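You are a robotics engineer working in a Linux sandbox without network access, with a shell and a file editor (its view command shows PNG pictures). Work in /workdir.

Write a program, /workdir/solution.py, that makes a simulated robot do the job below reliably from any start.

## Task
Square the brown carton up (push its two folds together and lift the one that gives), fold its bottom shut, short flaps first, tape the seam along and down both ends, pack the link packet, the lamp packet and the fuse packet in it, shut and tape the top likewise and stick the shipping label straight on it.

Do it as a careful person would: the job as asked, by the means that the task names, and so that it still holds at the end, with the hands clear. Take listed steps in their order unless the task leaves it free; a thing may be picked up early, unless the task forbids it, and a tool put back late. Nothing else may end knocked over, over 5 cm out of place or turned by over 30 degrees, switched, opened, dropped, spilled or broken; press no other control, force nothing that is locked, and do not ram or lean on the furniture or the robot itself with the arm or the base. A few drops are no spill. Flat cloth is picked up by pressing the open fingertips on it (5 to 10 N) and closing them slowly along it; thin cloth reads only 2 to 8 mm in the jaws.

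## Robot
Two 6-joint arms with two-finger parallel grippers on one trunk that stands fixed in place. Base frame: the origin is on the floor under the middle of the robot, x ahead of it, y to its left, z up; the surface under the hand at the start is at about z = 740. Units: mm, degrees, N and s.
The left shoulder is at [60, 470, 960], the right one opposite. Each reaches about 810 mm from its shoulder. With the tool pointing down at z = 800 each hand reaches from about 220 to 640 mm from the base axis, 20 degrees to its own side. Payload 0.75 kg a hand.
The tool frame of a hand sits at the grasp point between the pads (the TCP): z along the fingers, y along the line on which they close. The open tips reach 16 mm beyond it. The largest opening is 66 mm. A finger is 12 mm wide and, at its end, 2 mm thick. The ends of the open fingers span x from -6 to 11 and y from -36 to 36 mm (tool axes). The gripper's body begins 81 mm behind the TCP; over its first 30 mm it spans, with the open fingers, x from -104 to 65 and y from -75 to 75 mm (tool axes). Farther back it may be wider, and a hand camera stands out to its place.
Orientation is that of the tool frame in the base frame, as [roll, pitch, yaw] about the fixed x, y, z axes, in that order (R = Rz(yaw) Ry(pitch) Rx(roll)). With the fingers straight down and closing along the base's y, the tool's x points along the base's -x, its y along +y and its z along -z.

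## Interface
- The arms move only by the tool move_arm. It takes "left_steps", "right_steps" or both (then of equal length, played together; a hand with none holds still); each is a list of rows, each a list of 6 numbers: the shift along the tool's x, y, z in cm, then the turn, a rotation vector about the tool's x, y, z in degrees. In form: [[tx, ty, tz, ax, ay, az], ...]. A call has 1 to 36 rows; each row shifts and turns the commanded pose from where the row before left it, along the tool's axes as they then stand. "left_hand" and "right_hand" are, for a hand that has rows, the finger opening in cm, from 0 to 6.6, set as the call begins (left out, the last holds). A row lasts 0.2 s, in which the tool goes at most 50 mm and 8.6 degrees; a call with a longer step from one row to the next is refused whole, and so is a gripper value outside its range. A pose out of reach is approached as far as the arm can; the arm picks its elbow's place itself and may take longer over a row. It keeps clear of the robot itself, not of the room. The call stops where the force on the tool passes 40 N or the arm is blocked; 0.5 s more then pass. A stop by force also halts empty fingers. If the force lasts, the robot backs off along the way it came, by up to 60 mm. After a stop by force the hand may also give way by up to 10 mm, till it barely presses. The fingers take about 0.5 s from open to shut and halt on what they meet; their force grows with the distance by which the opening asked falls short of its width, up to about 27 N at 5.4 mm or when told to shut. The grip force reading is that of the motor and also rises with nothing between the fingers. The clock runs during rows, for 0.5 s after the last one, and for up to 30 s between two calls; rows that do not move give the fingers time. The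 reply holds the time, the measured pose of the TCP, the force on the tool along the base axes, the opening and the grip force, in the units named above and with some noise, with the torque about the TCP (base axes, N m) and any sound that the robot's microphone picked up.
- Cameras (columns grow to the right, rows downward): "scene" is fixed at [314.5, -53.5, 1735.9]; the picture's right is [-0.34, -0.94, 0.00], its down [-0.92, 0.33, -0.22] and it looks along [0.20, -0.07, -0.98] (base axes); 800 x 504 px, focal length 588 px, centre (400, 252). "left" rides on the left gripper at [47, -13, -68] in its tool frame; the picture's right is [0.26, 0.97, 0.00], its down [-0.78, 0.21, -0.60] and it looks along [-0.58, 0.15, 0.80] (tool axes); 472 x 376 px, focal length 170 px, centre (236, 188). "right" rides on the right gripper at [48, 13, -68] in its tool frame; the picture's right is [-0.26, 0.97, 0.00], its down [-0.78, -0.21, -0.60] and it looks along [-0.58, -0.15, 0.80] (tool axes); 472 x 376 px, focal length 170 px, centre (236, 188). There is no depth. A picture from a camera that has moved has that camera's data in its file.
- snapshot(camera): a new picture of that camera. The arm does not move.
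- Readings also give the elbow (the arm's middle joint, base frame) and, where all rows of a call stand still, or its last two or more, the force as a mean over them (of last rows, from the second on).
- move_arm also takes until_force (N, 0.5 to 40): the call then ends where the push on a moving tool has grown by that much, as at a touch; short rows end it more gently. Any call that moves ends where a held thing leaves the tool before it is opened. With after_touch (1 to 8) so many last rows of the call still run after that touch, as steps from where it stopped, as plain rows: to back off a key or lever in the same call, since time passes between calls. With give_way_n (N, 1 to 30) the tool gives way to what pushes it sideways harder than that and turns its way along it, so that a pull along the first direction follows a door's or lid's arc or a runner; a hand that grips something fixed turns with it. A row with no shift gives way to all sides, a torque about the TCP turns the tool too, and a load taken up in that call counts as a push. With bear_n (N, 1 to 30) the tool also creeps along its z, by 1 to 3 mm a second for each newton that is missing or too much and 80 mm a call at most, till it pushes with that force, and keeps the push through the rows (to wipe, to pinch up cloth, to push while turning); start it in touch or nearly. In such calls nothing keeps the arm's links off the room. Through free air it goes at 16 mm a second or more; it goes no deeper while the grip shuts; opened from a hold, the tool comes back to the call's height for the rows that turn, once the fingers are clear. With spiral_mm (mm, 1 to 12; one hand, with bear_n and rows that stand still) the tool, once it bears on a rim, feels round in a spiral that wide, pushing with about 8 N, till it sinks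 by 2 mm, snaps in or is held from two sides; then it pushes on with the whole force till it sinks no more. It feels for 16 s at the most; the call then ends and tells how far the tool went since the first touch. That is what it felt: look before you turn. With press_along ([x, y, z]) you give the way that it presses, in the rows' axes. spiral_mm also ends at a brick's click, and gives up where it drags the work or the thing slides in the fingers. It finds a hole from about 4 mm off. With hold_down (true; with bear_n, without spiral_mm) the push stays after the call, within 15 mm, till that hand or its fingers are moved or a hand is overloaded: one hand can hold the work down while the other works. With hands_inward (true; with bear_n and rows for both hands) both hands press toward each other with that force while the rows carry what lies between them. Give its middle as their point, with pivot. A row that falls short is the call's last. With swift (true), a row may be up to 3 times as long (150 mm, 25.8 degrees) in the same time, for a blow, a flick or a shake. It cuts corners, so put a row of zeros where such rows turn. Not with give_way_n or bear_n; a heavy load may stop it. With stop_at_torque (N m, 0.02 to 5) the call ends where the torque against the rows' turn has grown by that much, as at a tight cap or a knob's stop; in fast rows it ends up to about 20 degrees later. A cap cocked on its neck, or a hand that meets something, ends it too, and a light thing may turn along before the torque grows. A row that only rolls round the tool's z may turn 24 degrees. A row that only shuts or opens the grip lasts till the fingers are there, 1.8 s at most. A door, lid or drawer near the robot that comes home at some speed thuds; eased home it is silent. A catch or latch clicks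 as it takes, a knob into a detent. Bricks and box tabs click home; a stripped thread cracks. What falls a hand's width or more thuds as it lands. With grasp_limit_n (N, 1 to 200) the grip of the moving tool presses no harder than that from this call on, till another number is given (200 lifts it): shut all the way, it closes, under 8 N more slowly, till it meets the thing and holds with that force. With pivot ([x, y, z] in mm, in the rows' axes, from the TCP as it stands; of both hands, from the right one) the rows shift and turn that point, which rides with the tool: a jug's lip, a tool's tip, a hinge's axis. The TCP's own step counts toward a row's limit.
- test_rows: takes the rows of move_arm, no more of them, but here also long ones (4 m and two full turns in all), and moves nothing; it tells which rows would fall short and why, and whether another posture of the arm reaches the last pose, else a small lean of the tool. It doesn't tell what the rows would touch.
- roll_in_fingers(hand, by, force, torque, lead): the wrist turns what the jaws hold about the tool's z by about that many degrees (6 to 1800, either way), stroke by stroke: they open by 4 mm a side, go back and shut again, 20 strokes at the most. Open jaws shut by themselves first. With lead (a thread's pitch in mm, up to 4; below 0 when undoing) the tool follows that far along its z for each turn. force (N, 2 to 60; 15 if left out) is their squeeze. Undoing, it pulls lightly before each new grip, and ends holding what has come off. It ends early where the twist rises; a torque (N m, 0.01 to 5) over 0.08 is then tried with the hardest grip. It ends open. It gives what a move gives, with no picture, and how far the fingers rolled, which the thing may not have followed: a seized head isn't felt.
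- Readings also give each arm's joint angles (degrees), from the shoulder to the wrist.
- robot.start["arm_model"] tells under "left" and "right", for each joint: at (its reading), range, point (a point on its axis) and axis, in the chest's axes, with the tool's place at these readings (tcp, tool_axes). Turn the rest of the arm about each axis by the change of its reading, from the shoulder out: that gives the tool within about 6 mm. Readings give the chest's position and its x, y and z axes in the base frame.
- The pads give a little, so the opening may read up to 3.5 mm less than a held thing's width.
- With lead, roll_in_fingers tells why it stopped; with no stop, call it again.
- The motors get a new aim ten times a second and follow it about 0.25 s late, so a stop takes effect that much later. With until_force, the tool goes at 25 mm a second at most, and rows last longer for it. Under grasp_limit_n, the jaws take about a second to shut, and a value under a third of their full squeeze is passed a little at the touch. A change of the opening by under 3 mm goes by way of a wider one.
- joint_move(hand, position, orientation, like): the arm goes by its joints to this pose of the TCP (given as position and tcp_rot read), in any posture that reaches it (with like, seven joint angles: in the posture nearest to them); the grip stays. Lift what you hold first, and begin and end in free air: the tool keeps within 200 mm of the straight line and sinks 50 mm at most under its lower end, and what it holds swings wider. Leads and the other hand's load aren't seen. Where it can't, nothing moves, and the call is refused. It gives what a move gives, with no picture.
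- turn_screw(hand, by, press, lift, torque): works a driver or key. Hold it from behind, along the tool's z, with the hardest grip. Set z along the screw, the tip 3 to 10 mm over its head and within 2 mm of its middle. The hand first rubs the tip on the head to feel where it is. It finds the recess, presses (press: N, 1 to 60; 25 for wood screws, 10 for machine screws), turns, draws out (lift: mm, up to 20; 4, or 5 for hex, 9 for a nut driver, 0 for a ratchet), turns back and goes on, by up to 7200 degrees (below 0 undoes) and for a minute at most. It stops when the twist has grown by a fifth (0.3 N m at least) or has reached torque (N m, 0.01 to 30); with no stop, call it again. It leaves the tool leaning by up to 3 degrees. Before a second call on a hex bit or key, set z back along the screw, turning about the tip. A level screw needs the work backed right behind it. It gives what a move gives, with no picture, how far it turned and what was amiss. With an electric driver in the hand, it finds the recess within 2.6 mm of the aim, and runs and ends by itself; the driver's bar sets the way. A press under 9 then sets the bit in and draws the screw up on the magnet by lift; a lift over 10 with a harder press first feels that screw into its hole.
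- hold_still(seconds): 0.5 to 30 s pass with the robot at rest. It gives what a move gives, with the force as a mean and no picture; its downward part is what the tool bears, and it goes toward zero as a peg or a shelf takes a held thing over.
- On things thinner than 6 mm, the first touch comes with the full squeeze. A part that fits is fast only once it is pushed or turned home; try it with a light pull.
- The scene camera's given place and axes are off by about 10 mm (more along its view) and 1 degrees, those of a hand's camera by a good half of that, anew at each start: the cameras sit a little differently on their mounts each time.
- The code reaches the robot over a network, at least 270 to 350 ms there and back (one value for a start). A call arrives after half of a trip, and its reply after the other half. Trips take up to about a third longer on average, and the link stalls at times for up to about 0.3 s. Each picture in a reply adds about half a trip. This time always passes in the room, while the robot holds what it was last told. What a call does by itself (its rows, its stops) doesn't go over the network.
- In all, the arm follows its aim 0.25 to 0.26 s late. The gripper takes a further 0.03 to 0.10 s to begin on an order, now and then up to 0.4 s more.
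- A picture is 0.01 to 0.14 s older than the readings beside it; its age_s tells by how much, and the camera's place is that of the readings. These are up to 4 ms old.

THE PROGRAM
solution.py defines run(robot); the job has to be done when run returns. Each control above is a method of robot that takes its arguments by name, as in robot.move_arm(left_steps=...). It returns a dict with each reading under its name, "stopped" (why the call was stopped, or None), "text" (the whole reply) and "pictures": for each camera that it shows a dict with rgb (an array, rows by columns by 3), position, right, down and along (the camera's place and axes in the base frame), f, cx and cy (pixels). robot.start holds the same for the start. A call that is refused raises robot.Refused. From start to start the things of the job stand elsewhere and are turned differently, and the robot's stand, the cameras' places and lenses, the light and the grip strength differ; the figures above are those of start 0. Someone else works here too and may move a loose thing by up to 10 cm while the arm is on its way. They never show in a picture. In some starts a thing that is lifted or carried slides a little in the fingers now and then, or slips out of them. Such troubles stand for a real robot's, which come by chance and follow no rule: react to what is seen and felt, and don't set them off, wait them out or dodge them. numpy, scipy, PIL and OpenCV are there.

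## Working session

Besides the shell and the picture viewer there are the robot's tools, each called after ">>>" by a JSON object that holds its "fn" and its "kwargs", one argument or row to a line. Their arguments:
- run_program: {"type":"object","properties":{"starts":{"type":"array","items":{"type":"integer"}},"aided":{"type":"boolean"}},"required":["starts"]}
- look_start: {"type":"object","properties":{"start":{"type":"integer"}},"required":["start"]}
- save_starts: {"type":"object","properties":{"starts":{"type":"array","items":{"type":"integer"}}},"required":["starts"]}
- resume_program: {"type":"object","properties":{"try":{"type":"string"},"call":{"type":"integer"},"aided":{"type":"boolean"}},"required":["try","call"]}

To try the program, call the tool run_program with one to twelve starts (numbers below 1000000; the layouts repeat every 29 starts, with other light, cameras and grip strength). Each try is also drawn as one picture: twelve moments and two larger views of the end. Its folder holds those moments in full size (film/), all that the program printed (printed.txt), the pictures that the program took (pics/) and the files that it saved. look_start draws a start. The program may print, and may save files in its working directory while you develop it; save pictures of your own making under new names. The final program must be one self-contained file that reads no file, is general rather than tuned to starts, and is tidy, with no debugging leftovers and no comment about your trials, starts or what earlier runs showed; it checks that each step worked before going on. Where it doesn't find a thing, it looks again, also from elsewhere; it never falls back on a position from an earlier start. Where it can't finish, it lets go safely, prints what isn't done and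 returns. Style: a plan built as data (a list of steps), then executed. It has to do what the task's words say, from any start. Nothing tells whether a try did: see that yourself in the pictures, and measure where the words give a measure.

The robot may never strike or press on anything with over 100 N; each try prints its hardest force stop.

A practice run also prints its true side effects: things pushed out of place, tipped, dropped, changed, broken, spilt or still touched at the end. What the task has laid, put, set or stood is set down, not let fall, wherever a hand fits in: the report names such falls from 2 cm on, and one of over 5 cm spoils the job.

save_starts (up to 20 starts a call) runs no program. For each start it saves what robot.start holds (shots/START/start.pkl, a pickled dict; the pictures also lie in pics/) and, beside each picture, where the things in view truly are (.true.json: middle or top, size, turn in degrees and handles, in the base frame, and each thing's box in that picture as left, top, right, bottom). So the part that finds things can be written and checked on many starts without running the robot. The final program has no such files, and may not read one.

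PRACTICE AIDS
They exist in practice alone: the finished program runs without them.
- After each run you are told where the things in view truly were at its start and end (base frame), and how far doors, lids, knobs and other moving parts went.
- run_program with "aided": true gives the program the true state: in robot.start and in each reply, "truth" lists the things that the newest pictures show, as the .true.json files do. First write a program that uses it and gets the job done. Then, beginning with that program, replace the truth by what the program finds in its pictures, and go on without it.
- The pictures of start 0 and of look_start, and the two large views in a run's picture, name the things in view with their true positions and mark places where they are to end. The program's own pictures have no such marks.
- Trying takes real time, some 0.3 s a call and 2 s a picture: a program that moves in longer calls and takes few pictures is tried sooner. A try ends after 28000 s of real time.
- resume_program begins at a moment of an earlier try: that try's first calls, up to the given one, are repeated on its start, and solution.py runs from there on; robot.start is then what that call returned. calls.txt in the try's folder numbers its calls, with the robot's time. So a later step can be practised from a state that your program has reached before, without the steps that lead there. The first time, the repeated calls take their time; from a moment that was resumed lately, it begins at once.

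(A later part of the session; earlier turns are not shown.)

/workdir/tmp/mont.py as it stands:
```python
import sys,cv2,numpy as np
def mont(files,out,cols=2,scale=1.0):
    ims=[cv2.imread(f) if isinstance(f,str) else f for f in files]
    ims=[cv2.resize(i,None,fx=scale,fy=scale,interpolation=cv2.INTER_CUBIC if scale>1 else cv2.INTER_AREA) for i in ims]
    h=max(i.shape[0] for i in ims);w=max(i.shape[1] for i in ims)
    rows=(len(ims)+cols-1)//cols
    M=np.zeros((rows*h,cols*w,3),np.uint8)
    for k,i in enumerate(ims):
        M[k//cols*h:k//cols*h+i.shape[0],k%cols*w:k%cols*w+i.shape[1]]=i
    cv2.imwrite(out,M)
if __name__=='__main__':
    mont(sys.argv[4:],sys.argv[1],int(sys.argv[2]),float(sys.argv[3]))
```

```bash
cd /workdir; wc -l src/*.py dev/*.py dev/*.sh; cat solution.py; cat dev/lib.py
```

```text
   151 src/a_geometry.py
   431 src/b_arms.py
   222 src/c_vision.py
   112 src/d_things.py
    70 src/e_calibrate.py
   143 src/f_bench.py
   161 src/g_packets.py
   226 src/h_carton.py
   152 src/i_flaps.py
   167 src/j_tape.py
   103 src/k_label.py
    66 src/z_job.py
    75 dev/base.py
    60 dev/dry.py
    40 dev/dry_more.py
     3 dev/ed.py
    53 dev/exp.py
    27 dev/flaps028.py
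    17 dev/geo.py
   206 dev/lib.py
     5 dev/savelayout.py
    33 dev/tape031.py
    23 dev/tape034.py
    27 dev/tape039.py
    18 dev/walls.py
     3 dev/lg.sh
     3 dev/tc.sh
     4 dev/w1.sh
  2601 total
import sys; sys.path.insert(0,'/workdir/dev')
from lib import *
def run(robot):
    b=begin(robot,'052_start9',259)
    for a in b.arms.values(): a.habits[:,2]=0; a.habits[:,1]=-1
    b.carton[FLAPS[-1]]=90
    steps(b,4,tries=2)
import os,glob,pickle,time,sys,json
os.environ.setdefault('OMP_NUM_THREADS','1')
for _f in sorted(glob.glob('/workdir/src/*.py')): exec(compile(open(_f).read(),_f,'exec'))
np.set_printoptions(precision=1, suppress=True, linewidth=200)
sys.path.append('/workdir/tmp')
from mont import mont
def draw(view,parts=(),s=1.0,col=(0,255,0),im=None):
    if im is None: im=cv2.resize(cv2.cvtColor(np.uint8(view.rgb),cv2.COLOR_RGB2BGR),None,fx=s,fy=s,interpolation=cv2.INTER_CUBIC)
    if len(parts):
        for p in view.outline(parts,4)[2]: cv2.circle(im,tuple(np.int32((p+.5)*s*16-8)),12,col,-1,cv2.LINE_AA,4)
    return im
class Proxy:
    def __init__(s,robot,n=0): s._r=robot; s.n=n; s.start=robot.start; s.last=robot.start; s.Refused=robot.Refused; s.truth={}; s.note(robot.start)
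    def note(s,r):
        if 'truth' in r: s.truth={t['name'].replace('brown carton ',''):t for t in r['truth']}
        for l in r.get('text','').split('\n'):
            if l and not l.startswith(('left_','right_','time_s','chest','taken')) and 'joints allow' not in l and 'stops so far' not in l: print(f'  [{s.n}]',l[:200])
    def __getattr__(s,k):
        def f(**kw):
            s.n+=1; r=getattr(s._r,k)(**kw); s.note(r)
            if 'time_s' in r: s.last=r
            return r
        return f
def sig(r): return np.r_[r['time_s'],r['left_joint angles'],r['right_joint angles']]
def check(b,name,wait=True):
    if wait: b.wait(0.5)
    keep(b)
    p=b.robot; d={k:v for k,v in b.__dict__.items() if k!='robot'}
    pickle.dump((sig(p.last),p.n,d),open(f'ck_{name}.pkl','wb')); print(f'CK {name} call {p.n} t {p.last["time_s"]}')
def saved(run,call):
    f=open(f'/workdir/runs/{run}/states.pkl','rb'); best=None
    while True:
        try: n,d=pickle.load(f)
        except EOFError: return best
        if n<=call: best=d
def keep(b):
    with open('states.pkl','ab') as f: pickle.dump((b.robot.n,{k:v for k,v in b.__dict__.items() if k not in('robot','views')}),f)
def begin(robot,run=None,call=None,cls=None):
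    sys.stdout=open('log.txt','w',buffering=1)
    cls=cls or globals().get('Job',Bench); p=Proxy(robot)
    if run:
        b=cls.__new__(cls); b.__dict__.update(saved(run,call)); b.robot=p; p.n=call; b.resumed=run
        fresh=cls(Proxy(type('R',(),dict(start=pickle.load(open('/workdir/shots/0/start.pkl','rb')),Refused=None))))
        for o,n in [(b,fresh)]+[(b.arms[h],fresh.arms[h]) for h in HANDS]:
            for k,v in n.__dict__.items(): o.__dict__.setdefault(k,v)
        return b
    if robot.start['time_s']>0:
        best=None
        for f in sorted(glob.glob('/workdir/runs/*/ck_*.pkl'),key=os.path.getmtime)[::-1][:600]:
            try: s,n,d=pickle.load(open(f,'rb'))
            except Exception: continue
            e=abs(s-sig(robot.start)).sum()
            if best is None or e<best[0]: best=(e,f,n,d)
            if e<.01: break
        b=cls.__new__(cls); b.__dict__.update(best[3]); b.robot=p; p.n=best[2]; b.resumed=best[1].split('ck_')[-1][:-4]; print('resumed',best[1][13:],round(best[0],1))
        return b
    b=cls(p); b.resumed=None; return b
def tr(b):
    T=b.robot.truth; o=''
    for n,t in T.items():
        if 'now' in t: o+=f" {''.join(w[0] for w in n.split()[:2])}={t['now']:.0f}"
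        elif n in('brown carton','red tape gun'): o+=f" {n.split()[-1]}={np.array(t['centre'],int)} y{t['yaw']:.0f} t{t['tilt']}"
    return o
def st(b,h):
    a=b.arms[h]; return f"{h[0]}: tip {at(a.now,TIP)} err {at(a.now,TIP)-at(a.aimed,TIP)} dq {a.q-a.goal} F {a.force} w {a.opening}"
FILM=[]
def shot(b,name='scene',centre=(430,-170,800),size=520,parts=(),tag='',px=380):
    v=b.look(name); im=draw(v,parts)
    if name=='scene':
        c=v.project(np.array(centre,float)); r=size/2*v.f/np.linalg.norm(v.camera[:3,3]-centre); s=px/(2*r)
        im=cv2.warpAffine(im,np.array([[s,0,px/2-s*c[0]],[0,s,px*.4-s*c[1]]]),(px,int(px*.8)),flags=cv2.INTER_CUBIC)
    else: im=cv2.resize(im[::-1,::-1],(px,int(px*.8)),interpolation=cv2.INTER_AREA)
    im=np.uint8(255*(im/255.)**.75); cv2.putText(im,f'{b.robot.n} {tag}',(3,14),0,.45,(0,255,255),1)
    FILM.append(im); mont(FILM,'m.png',4); return v
START=int(os.getcwd().split('start')[-1].split('_')[0]) if 'start' in os.getcwd() else -1
def tg(b):
    t=b.robot.truth.get('red tape gun')
    if not t: return 'no gun'
    I=inv(b.right.now); c=at(I,t['centre']); h=at(I,t['handles'][0]) if 'handles' in t else c*0; d=c-h
    return f"gun tilt {t['tilt']} in tool: c {c} h {h} swing {np.degrees(np.arctan2(d[0],d[2])):.1f} pry {np.degrees(np.arctan2(d[1],np.hypot(d[0],d[2]))):.1f} low {t['foot_top_z'][0]}"
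def true_roller(b):
    """roller frame in the tool: z=u, y=v, x=-w"""
    t=b.robot.truth['red tape gun']; I=inv(b.right.now); c=at(I,t['centre']); d=c-at(I,t['handles'][0])
    R=spin(Y*np.degrees(np.arctan2(d[0],d[2]))); return pose(c+R@[0,-51,143],R)
def s2(b,h,P=None):
    a=b.arms[h]; P=TIP if P is None else P[:3,3]; return f"{h[0]} {at(a.now,P).round()} e{(at(a.now,P)-at(a.aimed,P)).round()} F{a.force.round()}".replace('.','')
DRY=False
_take=Body.take
def _logged(b,r):
    o=_take(b,r); keep(b)
    with open('joints.txt','a') as f:
        for h,a in b.arms.items():
            J=a.jacobian(a.q); tau=-(np.degrees(J[:3].T@a.force)/1000+J[3:].T@np.array(r[h+'_moment']))
            f.write(' '.join(f'{v:.3f}' for v in np.r_[h=='right',a.q,a.refine(a.told,a.refine(a.told,a.goal))-a.q,tau,a.sag(a.q)])+'\n')
    return o
Body.take=_logged
_look=Bench.look
def _kept(b,name):
    v=_look(b,name)
    pickle.dump(dict(name=name,png=cv2.imencode('.png',np.uint8(v.rgb))[1],f=v.f,centre=v.centre,camera=v.camera,balance=v.balance,
        arms={h:(a.now,a.opening,a.q,[a.base@F for F in a.frames(a.q+a.offset)]) for h,a in b.arms.items()},truth=b.robot.truth,state=getattr(b,'carton',None)),open(f'v{b.robot.n:03d}_{name}.pkl','wb'))
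    return v
Bench.look=_kept
def load_view(f):
    d=pickle.load(open(f,'rb')); C=d['camera']
    v=View(d['name'],dict(rgb=cv2.imdecode(d['png'],1),f=d['f'],cx=d['centre'][0]+.5,cy=d['centre'][1]+.5,position=C[:3,3],along=C[:3,2],right=C[:3,0]),d['balance'])
    for h,(T,w,q,F) in d['arms'].items(): v.blockers+=placed(fingers(round(w))+HAND_SOLIDS*(h!=v.name),T)+[(s,F[k]) for k,s in LINK_SOLIDS.items() if h!=v.name]
    v.truth,v.arms,v.state=d['truth'],d['arms'],d['state']; return v
def true_skew(T):
    for n,f in (('left wall',lambda a:a),('right wall',lambda a:a),('back wall',lambda a:180-a)):
        if n in T: return f(T[n]['now'])
    return 90.
SIDES=('front','right','back','left')
def true_state(T,guess):
    s=np.array(guess,float); s[SKEW]=true_skew(T) if any(n+' wall' in T for n in SIDES) else s[SKEW]
    names=['brown carton']+[n+' wall' for n in SIDES[1:]]+[f'{n} {e} flap' for e in ('bottom','top') for n in SIDES]
    for i,n in enumerate(names[4:]):
        if n in T: s[5+i]=T[n]['now']
    def res(x):
        t=s.copy(); t[:4]=x[:4]; M,parts=carton_model(t)
        r=[at(P,S.points.mean(0))+Z*x[4]-T[n]['centre'] for n,(S,P) in zip(names,parts) if n in T]
        if 'inside' in T: r.append(at(parts[0][1],[100,-42,70])+Z*x[4]-T['inside']['top'])
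        return np.r_[np.ravel(r),.002*(x[:4]-s[:4])]
    o=least_squares(res,np.r_[s[:4],0]); s[:4]=o.x[:4]; true_state.extra=(round(o.x[4],1),round(abs(o.fun).max(),1)); return s
def see(b,tag='',name='scene'):
    v=shot(b,name,tag=str(tag))
    if not DRY: b.carton=true_state(b.robot.truth,b.carton); print(tag,'|',b.carton[:5],b.carton[5:].round().astype(int),*true_state.extra)
    return carton_model(b.carton)[0]
def heard(b): return ' '.join(l for l in b.robot.last.get('text','').split('\n') if l.startswith('heard'))

def thumb(v,parts,centre,tag,px=300,size=560):
    im=draw(v,parts)
    if v.name=='scene':
        c=v.project(np.array(centre,float)); r=size/2*v.f/np.linalg.norm(v.camera[:3,3]-centre); s=px/(2*r)
        im=cv2.warpAffine(im,np.array([[s,0,px/2-s*c[0]],[0,s,px*.4-s*c[1]]]),(px,int(px*.8)),flags=cv2.INTER_CUBIC)
    else: im=cv2.resize(im[::-1,::-1],(px,int(px*.8)),interpolation=cv2.INTER_AREA)
    im=np.uint8(255*(im/255.)**.75); cv2.putText(im,tag,(3,14),0,.45,(0,255,255),1); return im
def _hook(cls,name,after):
    f=getattr(cls,name)
    def g(b,*a,**k):
        r=f(b,*a,**k)
        if not DRY:
            try: after(b,r,*a,**k)
            except Exception as e: print('hook',name,repr(e))
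        return r
    setattr(cls,name,g)
_best=best_fit
def best_fit(*a,**k):
    r=_best(*a,**k); SH.append(round(float(r[0]),2)); return r
SH=[]
def who(skip=('g','after','_located','_found','locate','find','_trace','play','move','stay','swing','reach','grip','_logged','take')):
    f=sys._getframe(1)
    while f.f_code.co_name in skip: f=f.f_back
    return f'{f.f_code.co_name}:{f.f_lineno}'
def _located(b,r,*a,**k):
    o=f'[{b.robot.n}] loc {who()} {b.carton[:5].round()} {SH[-1]}'
    if b.robot.truth:
        t=true_state(b.robot.truth,b.carton); e=b.carton-t; E=FLAPS[b.upper_end]; o+=f' err {e[:5]} fl {t[E].round()} {b.carton[E][::2].round()}'
        if abs(true_state.extra[0])>2 or true_state.extra[1]>3: o+=f' !{true_state.extra[0]},{true_state.extra[1]}'
    print(o)
def _found(b,r,*names,**k):
    o=f'[{b.robot.n}] find'
    for n in names:
        t=[t for m,t in b.robot.truth.items() if m in(n+' packet','red tape '+n,'shipping '+n)]
        o+=f' {n}{b.places[n].round()}'
        if t:
            e=b.places[n]-np.r_[t[0]['centre'][:2],t[0]['yaw']+90*(n=='label')]; e[2]=wrap(e[2],180)
            if abs(e).max()>2.5: o+=f'E{e.round()}'
    print(o,SH[-len(names):])
def _trace(b,r,*a,**k):
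    with open('trace.txt','a') as f: f.write(f"[{b.robot.n}] {who()} "+' '.join(s2(b,h,pose(b.arms[h].spot))+f' w{b.arms[h].opening:.0f}' for h in a[0])+' '+str(b.robot.last.get('heard') or '')+'\n')
_hook(Bench,'locate',_located); _hook(Bench,'find',_found); _hook(Body,'play',_trace)
def _named(f):
    def g(b,*a):
        if not DRY: keep(b)
        print(f'DO {f.__name__} {" ".join(map(str,a))} call {b.robot.n} t {b.robot.last["time_s"]:.0f}')
        try: f(b,*a)
        except Trouble:
            import traceback; print('  at',[f'{f.name}:{f.lineno}' for f in traceback.extract_tb(sys.exc_info()[2]) if f.name!='g'][:4],b.robot.n); raise
    return g
def steps(b,first=0,last=None,skip=0,tries=None,upto=None):
    for i,step in list(enumerate(PLAN))[first:last]:
        if not DRY: keep(b)
        print(f'STEP {i} {step.what} call {b.robot.n} t {b.robot.last["time_s"]:.0f}')
        acts=[(_named(f),*a) for f,*a in step.actions][skip if i==first else 0:upto]
        if not attempt(b,step._replace(actions=acts,tries=tries or step.tries)): print('FAILED'); return False
    if not DRY: keep(b)
    print(f'END call {b.robot.n} t {b.robot.last["time_s"]:.0f}'); return True
def _gun(b,r):
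    o=f'[{b.robot.n}] gun {who()} roller {b.roller[:3,3]} swing {spin_of(b.roller)[1]:.1f} w{b.right.opening}'
    if 'red tape gun' in b.robot.truth: o+=f" err {at(b.right.held[0][1],[0,0,29])-at(inv(b.right.now),b.robot.truth['red tape gun']['centre'])} true swing {tg(b).split('swing')[1][:5]}"
    print(o)
def _label(b,r,*a):
    t=b.robot.truth.get('shipping label'); print(f'[{b.robot.n}] label',r,SH[-1],t and (at(inv(b.rim),t['centre']),wrap(t['yaw']-b.carton[2],90),t.get('tilt')))
_hook(Taping,'gauge_gun',_gun); _hook(Labelling,'gauge_label',_label)
def gun_true(b,snap='scene'):
    """true roller place in the true rim frame, real lean and side swing"""
    b.robot.snapshot(camera=snap); T=b.robot.truth; t=T.get('red tape gun')
    if not t: return 'no gun'
    s=true_state(T,b.carton); I=inv(pose(carton_model(s)[0][:3,3]+(48+true_state.extra[0])*Z,spin(Z*s[2])))
    c=at(I,t['centre']); d=c-at(I,t['handles'][0]); v=(I@b.right.now)[:3,1]; w=unit(np.cross(d,v)); u=spin(-w*10.4)@unit(d); v=np.cross(w,u)
    return f"roller {(c+143.5*u-52*v).round()} lean {np.degrees(np.arctan2(-u[0],-u[2])):.0f} side {np.degrees(np.arcsin(u[1])):.0f} nom {at(inv(b.rim)@b.right.now,b.roller[:3,3]).round()} w{b.right.opening} F{b.right.force.round()} c{s[:3].round()}".replace('. ',' ').replace('.]',']')
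def _rolled(b,r,stops,*a,**k):
    if b.robot.truth and ROLL_LOG: print(f'[{b.robot.n}] roll',stops[-1],'off',np.round(a[0]) if a else '','miss',r.round(),gun_true(b))
ROLL_LOG=True
_hook(Taping,'roll',_rolled)
```

```bash
cd /workdir; cat src/b_arms.py
```

```text
# ---------------------------------------------------------------- arms

class Trouble(Exception):
    """A step did not work."""


JOINTS = [0, 1, 3, 4, 5, 6]
FRICTION = np.array([0.08, 0.65, 0.35, 0.2, 0.2, 0.15])       # degrees that a moving joint trails
LINK_LOADS = ((1, 0.8, (12, 0, 207)), (2, 0.79, (0, 0, 106)), (3, 0.42, (0, 0, 51)),
              (4, 0.42, (0, 0, 47)), (5, 0.6, (-8, 0, -110)))
SAG = np.array([0, 0.11, 0.13, 0.7, 0.2, 3.0])                 # degrees for each N m of own weight
GIVE = np.array([0.78, 0.13, 0.15, 0.7, 0.4, 3.0])             # degrees for each N m from outside
DOWN = aim(-Z, x=-X)
PARK = {"left": pose((330, 380, 1020), DOWN), "right": pose((330, -560, 1020), DOWN)}
UPRIGHT = np.array([0, 0, 0, 0, 60, 0])
STRIDE = np.array([4.5, 4.5, 6, 13, 11, 16])                   # degrees in a row through free air
OTHER = {"left": "right", "right": "left"}
HEEL, TOE = np.array([10.0, 0.0, 15.0]), np.array([0.0, 0.0, 15.0])   # the tips' two corners
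TIP = np.array([5.0, 0.0, 16.0])                               # middle of the fingertips, tool axes
HAND_SOLIDS = [block((-22, 30), (-75, 75), (-112, -81)), block((-30, 30), (-30, 30), (-225, -110)),
               block((-130, -62), (-32, 32), (-165, -105)), block((36, 62), (-26, 26), (-95, -64))]
LINK_SOLIDS = {1: block((-30, 85), (-45, 45), (60, 330)), 2: block((-30, 30), (-45, 45), (-30, 200)),
               3: block((-35, 35), (-40, 40), (0, 120))}
# The table, the robot's own beam, and the back of the table, where the leaflet leans.
FURNITURE = [block((0, 1200), (-1200, 1200), (400, TABLE)), block((-200, 160), (-600, 600), (400, 860)),
             Solid([(x, y, z) for x, z in ((665, TABLE), (1200, TABLE), (790, 1080), (1200, 1080)) for y in (-560, 20)])]


@functools.cache
def fingers(opening):
    corners = [(0, -1, 15), (10, -1, 15), (0, 1, 15), (10, 1, 15), (-22, 4, -55), (26, 4, -55),
               (-22, 24, -55), (26, 28, -55), (-20, 4, -81), (20, 4, -81), (-20, 22, -81), (20, 22, -81)]
    return [Solid([(x, side * (opening / 2 + y), z) for x, y, z in corners]) for side in (1, -1)]


def finger_end(opening, side):
    """The wedge that a finger's end shows to the cameras."""
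    corners = [(0.35, -0.9, 13.7), (9.9, -0.9, 13.7), (0.35, 0.6, 13.7), (9.9, 0.6, 13.7),
               (-11.4, 2.25, -20), (16.6, 2.25, -20), (-11.4, 10, -20), (16.6, 15.5, -20)]
    return Solid([(x, side * (opening / 2 + y), z) for x, y, z in corners])


def tilted(tilt, toward, yaw=None):
    """Tool axes: fingers down, turned by yaw, then leant so that they point toward a heading.

    Without a yaw, the camera ends up under the hand.
    """
    return spin(spin(Z * toward) @ -Y * tilt) @ spin(Z * (toward if yaw is None else yaw)) @ DOWN


def tips_at(point, R, spot=TIP):
    """The tool pose that puts the fingertips, or another spot of the tool, at a place."""
    return pose(np.asarray(point, float) - R @ spot, R)


def by_hand(moments):
    """Turn a list of {hand: value} into {hand: list of values}."""
    return {name: [moment[name] for moment in moments] for name in moments[0]}


def past_straight(rows):
    """Rows of both arms' joints, changed so that a wrist passes its straight pose in one row of its own."""
    rows[1:-1, :, 4] = np.copysign(np.maximum(abs(rows[1:-1, :, 4]), 11.5), rows[1:-1, :, 4])
    passed = [rows[0]]
    for before, after in zip(rows, rows[1:]):
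        crossing = (before * after < 0) & (np.arange(6) == 4)
        passed += [np.where(crossing, after, before)] * bool(crossing.any()) + [after]
    return np.array(passed)


class Arm:
    """One arm: its kinematics, what its readings are off by, and what it was last told."""

    def __init__(self, name, start):
        model = start["arm_model"][name]
        points = np.array(model["point"])
        upper = points[3] - points[1]
        self.name = name
        self.sign = np.sign(model["axis"][0][2])
        self.shoulder = points[1] + np.round(start["chest position"])
        self.upper = np.linalg.norm(upper)
        self.fore = np.linalg.norm(points[5] - points[3])
        self.hand = np.linalg.norm(model["tcp"] - points[5])
        ahead = spin(Z * self.sign * model["at"][0]) @ X
        self.crook = np.degrees(np.arctan2(upper @ ahead, upper[2])) - model["at"][1]
        self.limits = np.array(model["range"])[JOINTS]
        self.axes = np.array([Z * self.sign, Y, Y, Z * self.sign, Y, Z * self.sign])
        self.links = np.array([self.shoulder, 0 * Z, spin(Y * self.crook) @ Z * self.upper,
                               Z * (self.fore - 100), Z * 100, Z * self.hand])
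        self.base, self.offset = np.eye(4), np.zeros(6)
        self.habits = np.column_stack([FRICTION, -np.ones(6), np.zeros(6)])
        self.doubt = np.tile(np.diag([0.15, 0.3, 0.2]) ** 2, (6, 1, 1))
        self.spot, self.held = TIP, []
        self.read(start)
        self.slacken()
        picture = start["pictures"][name]
        self.given_mount = inv(self.told) @ camera_pose(picture)
        self.mount = self.given_mount

    def read(self, reply):
        turn = Rotation.from_euler("xyz", reply[self.name + "_tcp_rot"], degrees=True)
        tool = pose(reply[self.name + "_position"], turn.as_matrix())
        coarse = np.array(reply[self.name + "_joint angles"])[JOINTS]
        self.q = self.refine(tool, coarse)
        self.opening = reply[self.name + "_gripper_width"]
        self.force = np.array(reply[self.name + "_ft_force"])

    def frames(self, q):
        T, frames = np.eye(4), []
        for link, axis, angle in zip(self.links, self.axes, q):
            T = T @ pose(link, spin(axis * angle))
            frames.append(T)
        return frames

    def jacobian(self, q):
        """Tool shift in mm and turn in degrees for one degree of each joint."""
        frames = self.frames(q)
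        axes = np.array([F[:3, :3] @ a for F, a in zip(frames, self.axes)])
        levers = np.array([frames[-1][:3, 3] - F[:3, 3] for F in frames])
        return np.vstack([np.radians(np.cross(axes, levers)).T, axes.T])

    def refine(self, tool, q):
        """Joint readings near q that give this tool reading."""
        for _ in range(3):
            now, J = self.frames(q)[-1], self.jacobian(q)
            miss = np.r_[tool[:3, 3] - now[:3, 3], spin_of(tool[:3, :3] @ now[:3, :3].T)]
            q = q + np.linalg.solve(J.T @ J + 0.3 * np.eye(6), J.T @ miss)
        return q

    def place(self, q):
        """Where the tool truly is at these joint readings."""
        return self.base @ self.frames(q + self.offset)[-1]

    @property
    def now(self):
        return self.place(self.q)

    @property
    def aimed(self):
        return self.place(self.goal)

    def postures(self, tool):
        """All joint readings, elbow up, that truly put the tool there."""
        T = inv(self.base) @ tool
        wrist = T[:3, 3] - self.hand * T[:3, 2] - self.shoulder
        bend = (wrist @ wrist - self.upper ** 2 - self.fore ** 2) / (2 * self.upper * self.fore)
        if abs(bend) > 1:
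            return []
        bend = np.arccos(bend)
        lift = np.arctan2(np.hypot(*wrist[:2]), wrist[2]) - np.arctan2(
            self.fore * np.sin(bend), self.upper + self.fore * np.cos(bend))
        lift, bend, swing = np.degrees(lift), np.degrees(bend), heading(wrist)
        R = (spin(Z * swing) @ spin(Y * (lift + bend))).T @ T[:3, :3]
        found = []
        for way in (1, -1):
            roll, pitch = heading(way * R[:, 2]), way * np.degrees(np.arccos(np.clip(R[2, 2], -1, 1)))
            twist = heading(((spin(Z * roll) @ spin(Y * pitch)).T @ R)[:, 0])
            q = np.array([swing * self.sign, lift - self.crook, bend + self.crook,
                          roll * self.sign, pitch, twist * self.sign]) - self.offset
            if (q > self.limits[:, 0] + 2).all() and (q < self.limits[:, 1] - 2).all() and q[2] > 20:
                found.append(q)
        return found

    def solve(self, tool, near):
        found = self.postures(tool)
        if not found:
            raise Trouble(f"the {self.name} hand cannot reach {tool[:3, 3].round()}")
        return min(found, key=lambda q: abs(q - near).sum())

    def onward(self, q, tool, most=60):
        """The next joint readings on a way."""
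        then = self.solve(tool, q)
        if abs(then - q).max() > most:
            raise Trouble(f"the {self.name} wrist would have to flip")
        return then

    def effort(self, q):
        """How unhandy a posture is: far from the present one, twisted, or near a joint's limit."""
        return abs(q - self.goal).sum() + 3 * abs(q[3]) + 40 * max(0, abs(q).max() - 145)

    def entry(self, way):
        """The handiest posture at the first pose from which the others can be reached in turn, or None."""
        if not all(self.postures(tool) for tool in way):
            return None
        for first in sorted(self.postures(way[0]), key=self.effort):
            with contextlib.suppress(Trouble):
                q = first
                for start, end in zip(way, way[1:]):
                    rows = int(np.max(np.divide(gap(start, end), (30, 6)))) + 1
                    for row in range(rows):
                        q = self.onward(q, blend(start, end, (row + 1) / rows), 35)
                return first
        return None

    def parts(self, q):
        """The solids of the fingers, the hand, the links and what is held."""
        frames = [self.base @ F for F in self.frames(q + self.offset)]
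        return (placed(fingers(round(self.opening)) + HAND_SOLIDS, frames[-1])
                + [(solid, frames[link]) for link, solid in LINK_SOLIDS.items()]
                + [(solid, frames[-1] @ T) for solid, T in self.held])

    def sag(self, q):
        frames, torque = self.frames(q), np.zeros(6)
        for link, mass, centre in LINK_LOADS:
            point = at(frames[link], centre)
            for j, F in enumerate(frames[:link + 1]):
                lever, axis = point - F[:3, 3], F[:3, :3] @ self.axes[j]
                torque[j] += 0.00981 * mass * (lever[0] * axis[1] - lever[1] * axis[0])
        return SAG * torque

    def traits(self):
        """What keeps each joint from its command: friction, weight and a bias. habits are their gains."""
        return np.column_stack([self.lean, self.sag(self.goal), np.ones(6)])

    def learn(self):
        """Refit the habits to where a move through free air has ended."""
        traits = self.traits()
        spread = np.einsum("jik,jk->ji", self.doubt, traits)
        gain = spread / ((spread * traits).sum(1, keepdims=True) + 0.35 ** 2)
        self.habits = self.habits + gain * np.clip(self.goal - self.q, -1.2, 1.2)[:, None]
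        self.doubt = self.doubt - gain[:, :, None] * spread[:, None, :]

    def give(self, q, force, spot):
        """How much further the joints must be sent for a spot of the tool to bear a force."""
        J, lever = self.jacobian(q), self.frames(q)[-1][:3, :3] @ spot
        return GIVE * (np.degrees(J[:3].T @ force) + J[3:].T @ np.cross(lever, force)) / 1000

    def order(self, q):
        """The pose to command so that the soft joints arrive at q and push as they should."""
        bent = self.give(q, self.push, self.spot)
        step = q + bent - self.goal - self.bent
        self.lean = np.clip(np.where(abs(step) < 1e-3, 0.7, 1.0) * self.lean + step / 0.25, -1, 1)
        self.goal, self.bent = q, bent
        return self.frames(q + (self.habits * self.traits()).sum(1) + bent + self.trim)[-1]

    def slacken(self):
        """At the start and after a stop, the command is only about where the arm stands."""
        self.goal, self.told = self.q.copy(), self.frames(self.q)[-1]
        self.lean, self.trim, self.bent = np.zeros((3, 6))
        self.push, self.known = np.zeros(3), False


class Body:
    """Both arms, moved by true tool poses."""

    def __init__(self, robot):
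        self.robot = robot
        self.arms = {name: Arm(name, robot.start) for name in HANDS}
        self.left, self.right = self.arms["left"], self.arms["right"]
        self.sounds = []

    def take(self, reply):
        for arm in self.arms.values():
            arm.read(reply)
        self.sounds += re.findall(r"\w+", str(reply.get("heard") or ""))
        return reply["stopped"] or ("out of reach" if "out of reach" in reply["text"] else None)

    def wait(self, seconds=0.5):
        self.take(self.robot.hold_still(seconds=seconds))

    def renew(self, name):
        """Command a hand in free air to where it stands, so that its command is known."""
        arm = self.arms[name]
        arm.slacken()
        turn = Rotation.from_matrix(arm.told[:3, :3]).as_euler("xyz", degrees=True)
        with contextlib.suppress(self.robot.Refused):
            self.take(self.robot.joint_move(hand=name, position=arm.told[:3, 3].tolist(), orientation=turn.tolist(),
                                            like=np.insert(arm.q, 2, 0).tolist()))
            arm.known = True

    def obstacles(self):
        """What the arms have to keep clear of, as (solid, pose) parts."""
        return placed(FURNITURE, np.eye(4))

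    def routes(self, goals):
        """Ways by the joints to the goals, as rows: the straight one first, then higher and wider ones."""
        ends = {name: (self.arms[name].goal, q) for name, q in goals.items()}
        rise = np.array([0, -9, 0, 0, 0, 0])
        steps = sorted(itertools.product(range(4), repeat=2), key=sum)
        for wide, (first, last) in itertools.product((False, True), steps):
            stops = []
            for name, (start, end) in ends.items():
                rest = self.arms[name].solve(PARK[name], UPRIGHT)[:3]
                stops.append([start, start + first * rise, *[np.r_[rest, q[3:]] for q in (start, end) if wide],
                              end + last * rise, end])
            stops = np.swapaxes(stops, 0, 1)
            rows = [np.linspace(a, b, int(np.ceil(np.linalg.norm((b - a) / STRIDE, axis=1).max())) + 1)[1:]
                    for a, b in zip(stops, stops[1:])]
            yield dict(zip(goals, np.swapaxes(past_straight(np.vstack([stops[:1], *rows])), 0, 1)))

    def room(self, route, obstacles):
        """By how much a route keeps farther from everything than it has to."""
        kept = []
        for row in zip(*route.values()):
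            parts = {name: arm.parts(dict(zip(route, row)).get(name, arm.goal)) for name, arm in self.arms.items()}
            kept.append([clearance(parts[name], obstacles + parts[OTHER[name]]) for name in route])
        kept = np.array(kept)
        away = 3 * np.arange(len(kept))[:, None] - 4
        return (kept - np.minimum(np.minimum(kept[0] + away, kept[-1] + away[::-1]), 22)).min()

    def swing(self, goals, **options):
        """Go through free air by the joints, round what is in the way."""
        for name in goals:
            if not self.arms[name].known:
                self.renew(name)
        obstacles, best = self.obstacles(), (-np.inf, None)
        for route in self.routes(goals):
            best = max(best, (self.room(route, obstacles), route), key=lambda tried: tried[0])
            if best[0] >= 0:
                break
        if best[0] < -14:
            raise Trouble(f"there is no free way for the {' and '.join(goals)} hand")
        for name in goals:
            self.arms[name].trim = np.zeros(6)
        eased = {name: [*rows[:-1], 0.3 * rows[-2:][0] + 0.7 * rows[-1], rows[-1]] for name, rows in best[1].items()}
        self.play({name: [(q, np.zeros(3)) for q in rows] for name, rows in eased.items()}, **options)
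        for arm in map(self.arms.get, goals):
            if abs(arm.q - arm.goal).max() > 20:
                arm.slacken()
                raise Trouble(f"the {arm.name} arm has taken another posture")
            if not arm.held:
                arm.learn()

    def park(self, *names):
        goals = {name: self.arms[name].solve(PARK[name], UPRIGHT) for name in names or HANDS}
        goals = {name: q for name, q in goals.items() if abs(q - self.arms[name].goal).max() > 1}
        if goals:
            self.swing(goals)

    def reach(self, left=None, right=None, **options):
        """Swing to the first of a hand's poses, in a posture in which it can go on through the others."""
        goals = {name: self.arms[name].entry(np.reshape(way, (-1, 4, 4)))
                 for name, way in zip(HANDS, (left, right)) if way is not None}
        for name, q in goals.items():
            if q is None:
                raise Trouble(f"the {name} hand cannot reach all that it has to")
        self.swing(goals, **options)

    def move(self, left=None, right=None, push=None, speed=140.0, turn=28.0, rest=0, **options):
        """Move along straight lines through tool poses; both hands keep in step.

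        push gives, for a hand, the force that it is to bear with: one, or one for each pose.
        """
        ways = {}
        for name, way in zip(HANDS, (left, right)):
            arm = self.arms[name]
            if way is not None or name in (push or {}):
                poses = np.reshape(arm.aimed if way is None else way, (-1, 4, 4))
                forces = np.reshape((push or {}).get(name, arm.push), (-1, 3))
                ways[name] = [(arm.aimed, arm.push)] + [(poses[:k + 1][-1], forces[:k + 1][-1])
                                                        for k in range(max(len(poses), len(forces)))]
        legs = max(map(len, ways.values()))
        ways = {name: way + way[-1:] * (legs - len(way)) for name, way in ways.items()}
        track = {name: [(self.arms[name].goal, None)] for name in ways}
        for i in range(1, legs):
            spans = [(*gap(way[i - 1][0], way[i][0]), np.linalg.norm(way[i][1] - way[i - 1][1]))
                     for way in ways.values()]
            rows = max(1, int(np.ceil(np.max(np.divide(spans, (speed, turn, 15))) / 0.2 - 1e-6)))
            for name, way in ways.items():
                (start, first), (end, last) = way[i - 1:i + 1]
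                for share in np.arange(1, rows + 1) / rows:
                    q = self.arms[name].onward(track[name][-1][0], blend(start, end, share))
                    track[name].append((q, first + share * (last - first)))
        self.play({name: goals[1:] + goals[-1:] * rest for name, goals in track.items()}, **options)

    def play(self, track, carrying=False, **options):
        """Send joint goals with their pushes, one for each row. Losing hold ends only a carrying move."""
        done, count = 0, len(next(iter(track.values())))
        for _ in range(count + 3):
            part, rows = range(done, min(count, done + 36)), {}
            for name, goals in track.items():
                arm, steps = self.arms[name], []
                for i in part:
                    q, arm.push = goals[i]
                    told = arm.order(q)
                    step, arm.told = inv(arm.told) @ told, told
                    steps.append(np.r_[step[:3, 3] / 10, spin_of(step)])
                rows[name + "_steps"] = np.array(steps)
            longest = max((np.linalg.norm(r.reshape(-1, 2, 3), axis=2) / (4.95, 8.5)).max() for r in rows.values())
            extra = {"swift": True} if longest > 1 else {}
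            stopped = self.take(self.robot.move_arm(**{k: r.tolist() for k, r in rows.items()}, **options, **extra))
            if not stopped:
                done = part.stop
                if done == count:
                    return
            elif "left the tool" in stopped and not carrying:
                row = re.search(r"row (\d+)", stopped)
                done = part[min(int(row[1]), len(part)) - 1 if row else -1]
                for name in track:
                    self.arms[name].told = self.arms[name].frames(self.arms[name].q)[-1]
            else:
                break
        for name in track:
            self.arms[name].slacken()
        raise Trouble(f"a move was stopped: {stopped}")

    def stay(self, names, rows=1, **options):
        self.play({name: [(self.arms[name].goal, self.arms[name].push)] * rows for name in names}, **options)

    def grip(self, rows=3, limit=None, **openings):
        """Set finger openings, in mm."""
        options = {name + "_hand": width / 10 for name, width in openings.items()}
        if limit:
            options["grasp_limit_n"] = limit
        self.stay(openings, rows, **options)

    def settle(self, *names, within=2.2, tries=2):
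        """Trim the commands of hands in free air till they stand where they were sent."""
        for _ in range(tries):
            late = [self.arms[n] for n in names
                    if np.max(np.divide(gap(self.arms[n].now, self.arms[n].aimed), (1, 0.5))) > within]
            if not late:
                return
            for arm in late:
                miss = arm.goal - arm.q
                arm.trim = arm.trim + 0.8 * miss
                arm.lean = np.where(abs(miss) > 0.1, np.sign(miss), arm.lean) / 0.7
            self.stay([arm.name for arm in late])

    def withdraw(self, *names):
        """Stop pushing, then draw the hands back and up as far as they can go."""
        self.move(push={name: np.zeros(3) for name in names})
        for name in names:
            arm = self.arms[name]
            back = arm.aimed @ pose(-30 * Z)
            for way in ([back, shifted(back, 60 * Z)], [back], [shifted(arm.aimed, 25 * Z)]):
                with contextlib.suppress(Trouble):
                    self.move(**{name: way}, speed=80)
                    break
```

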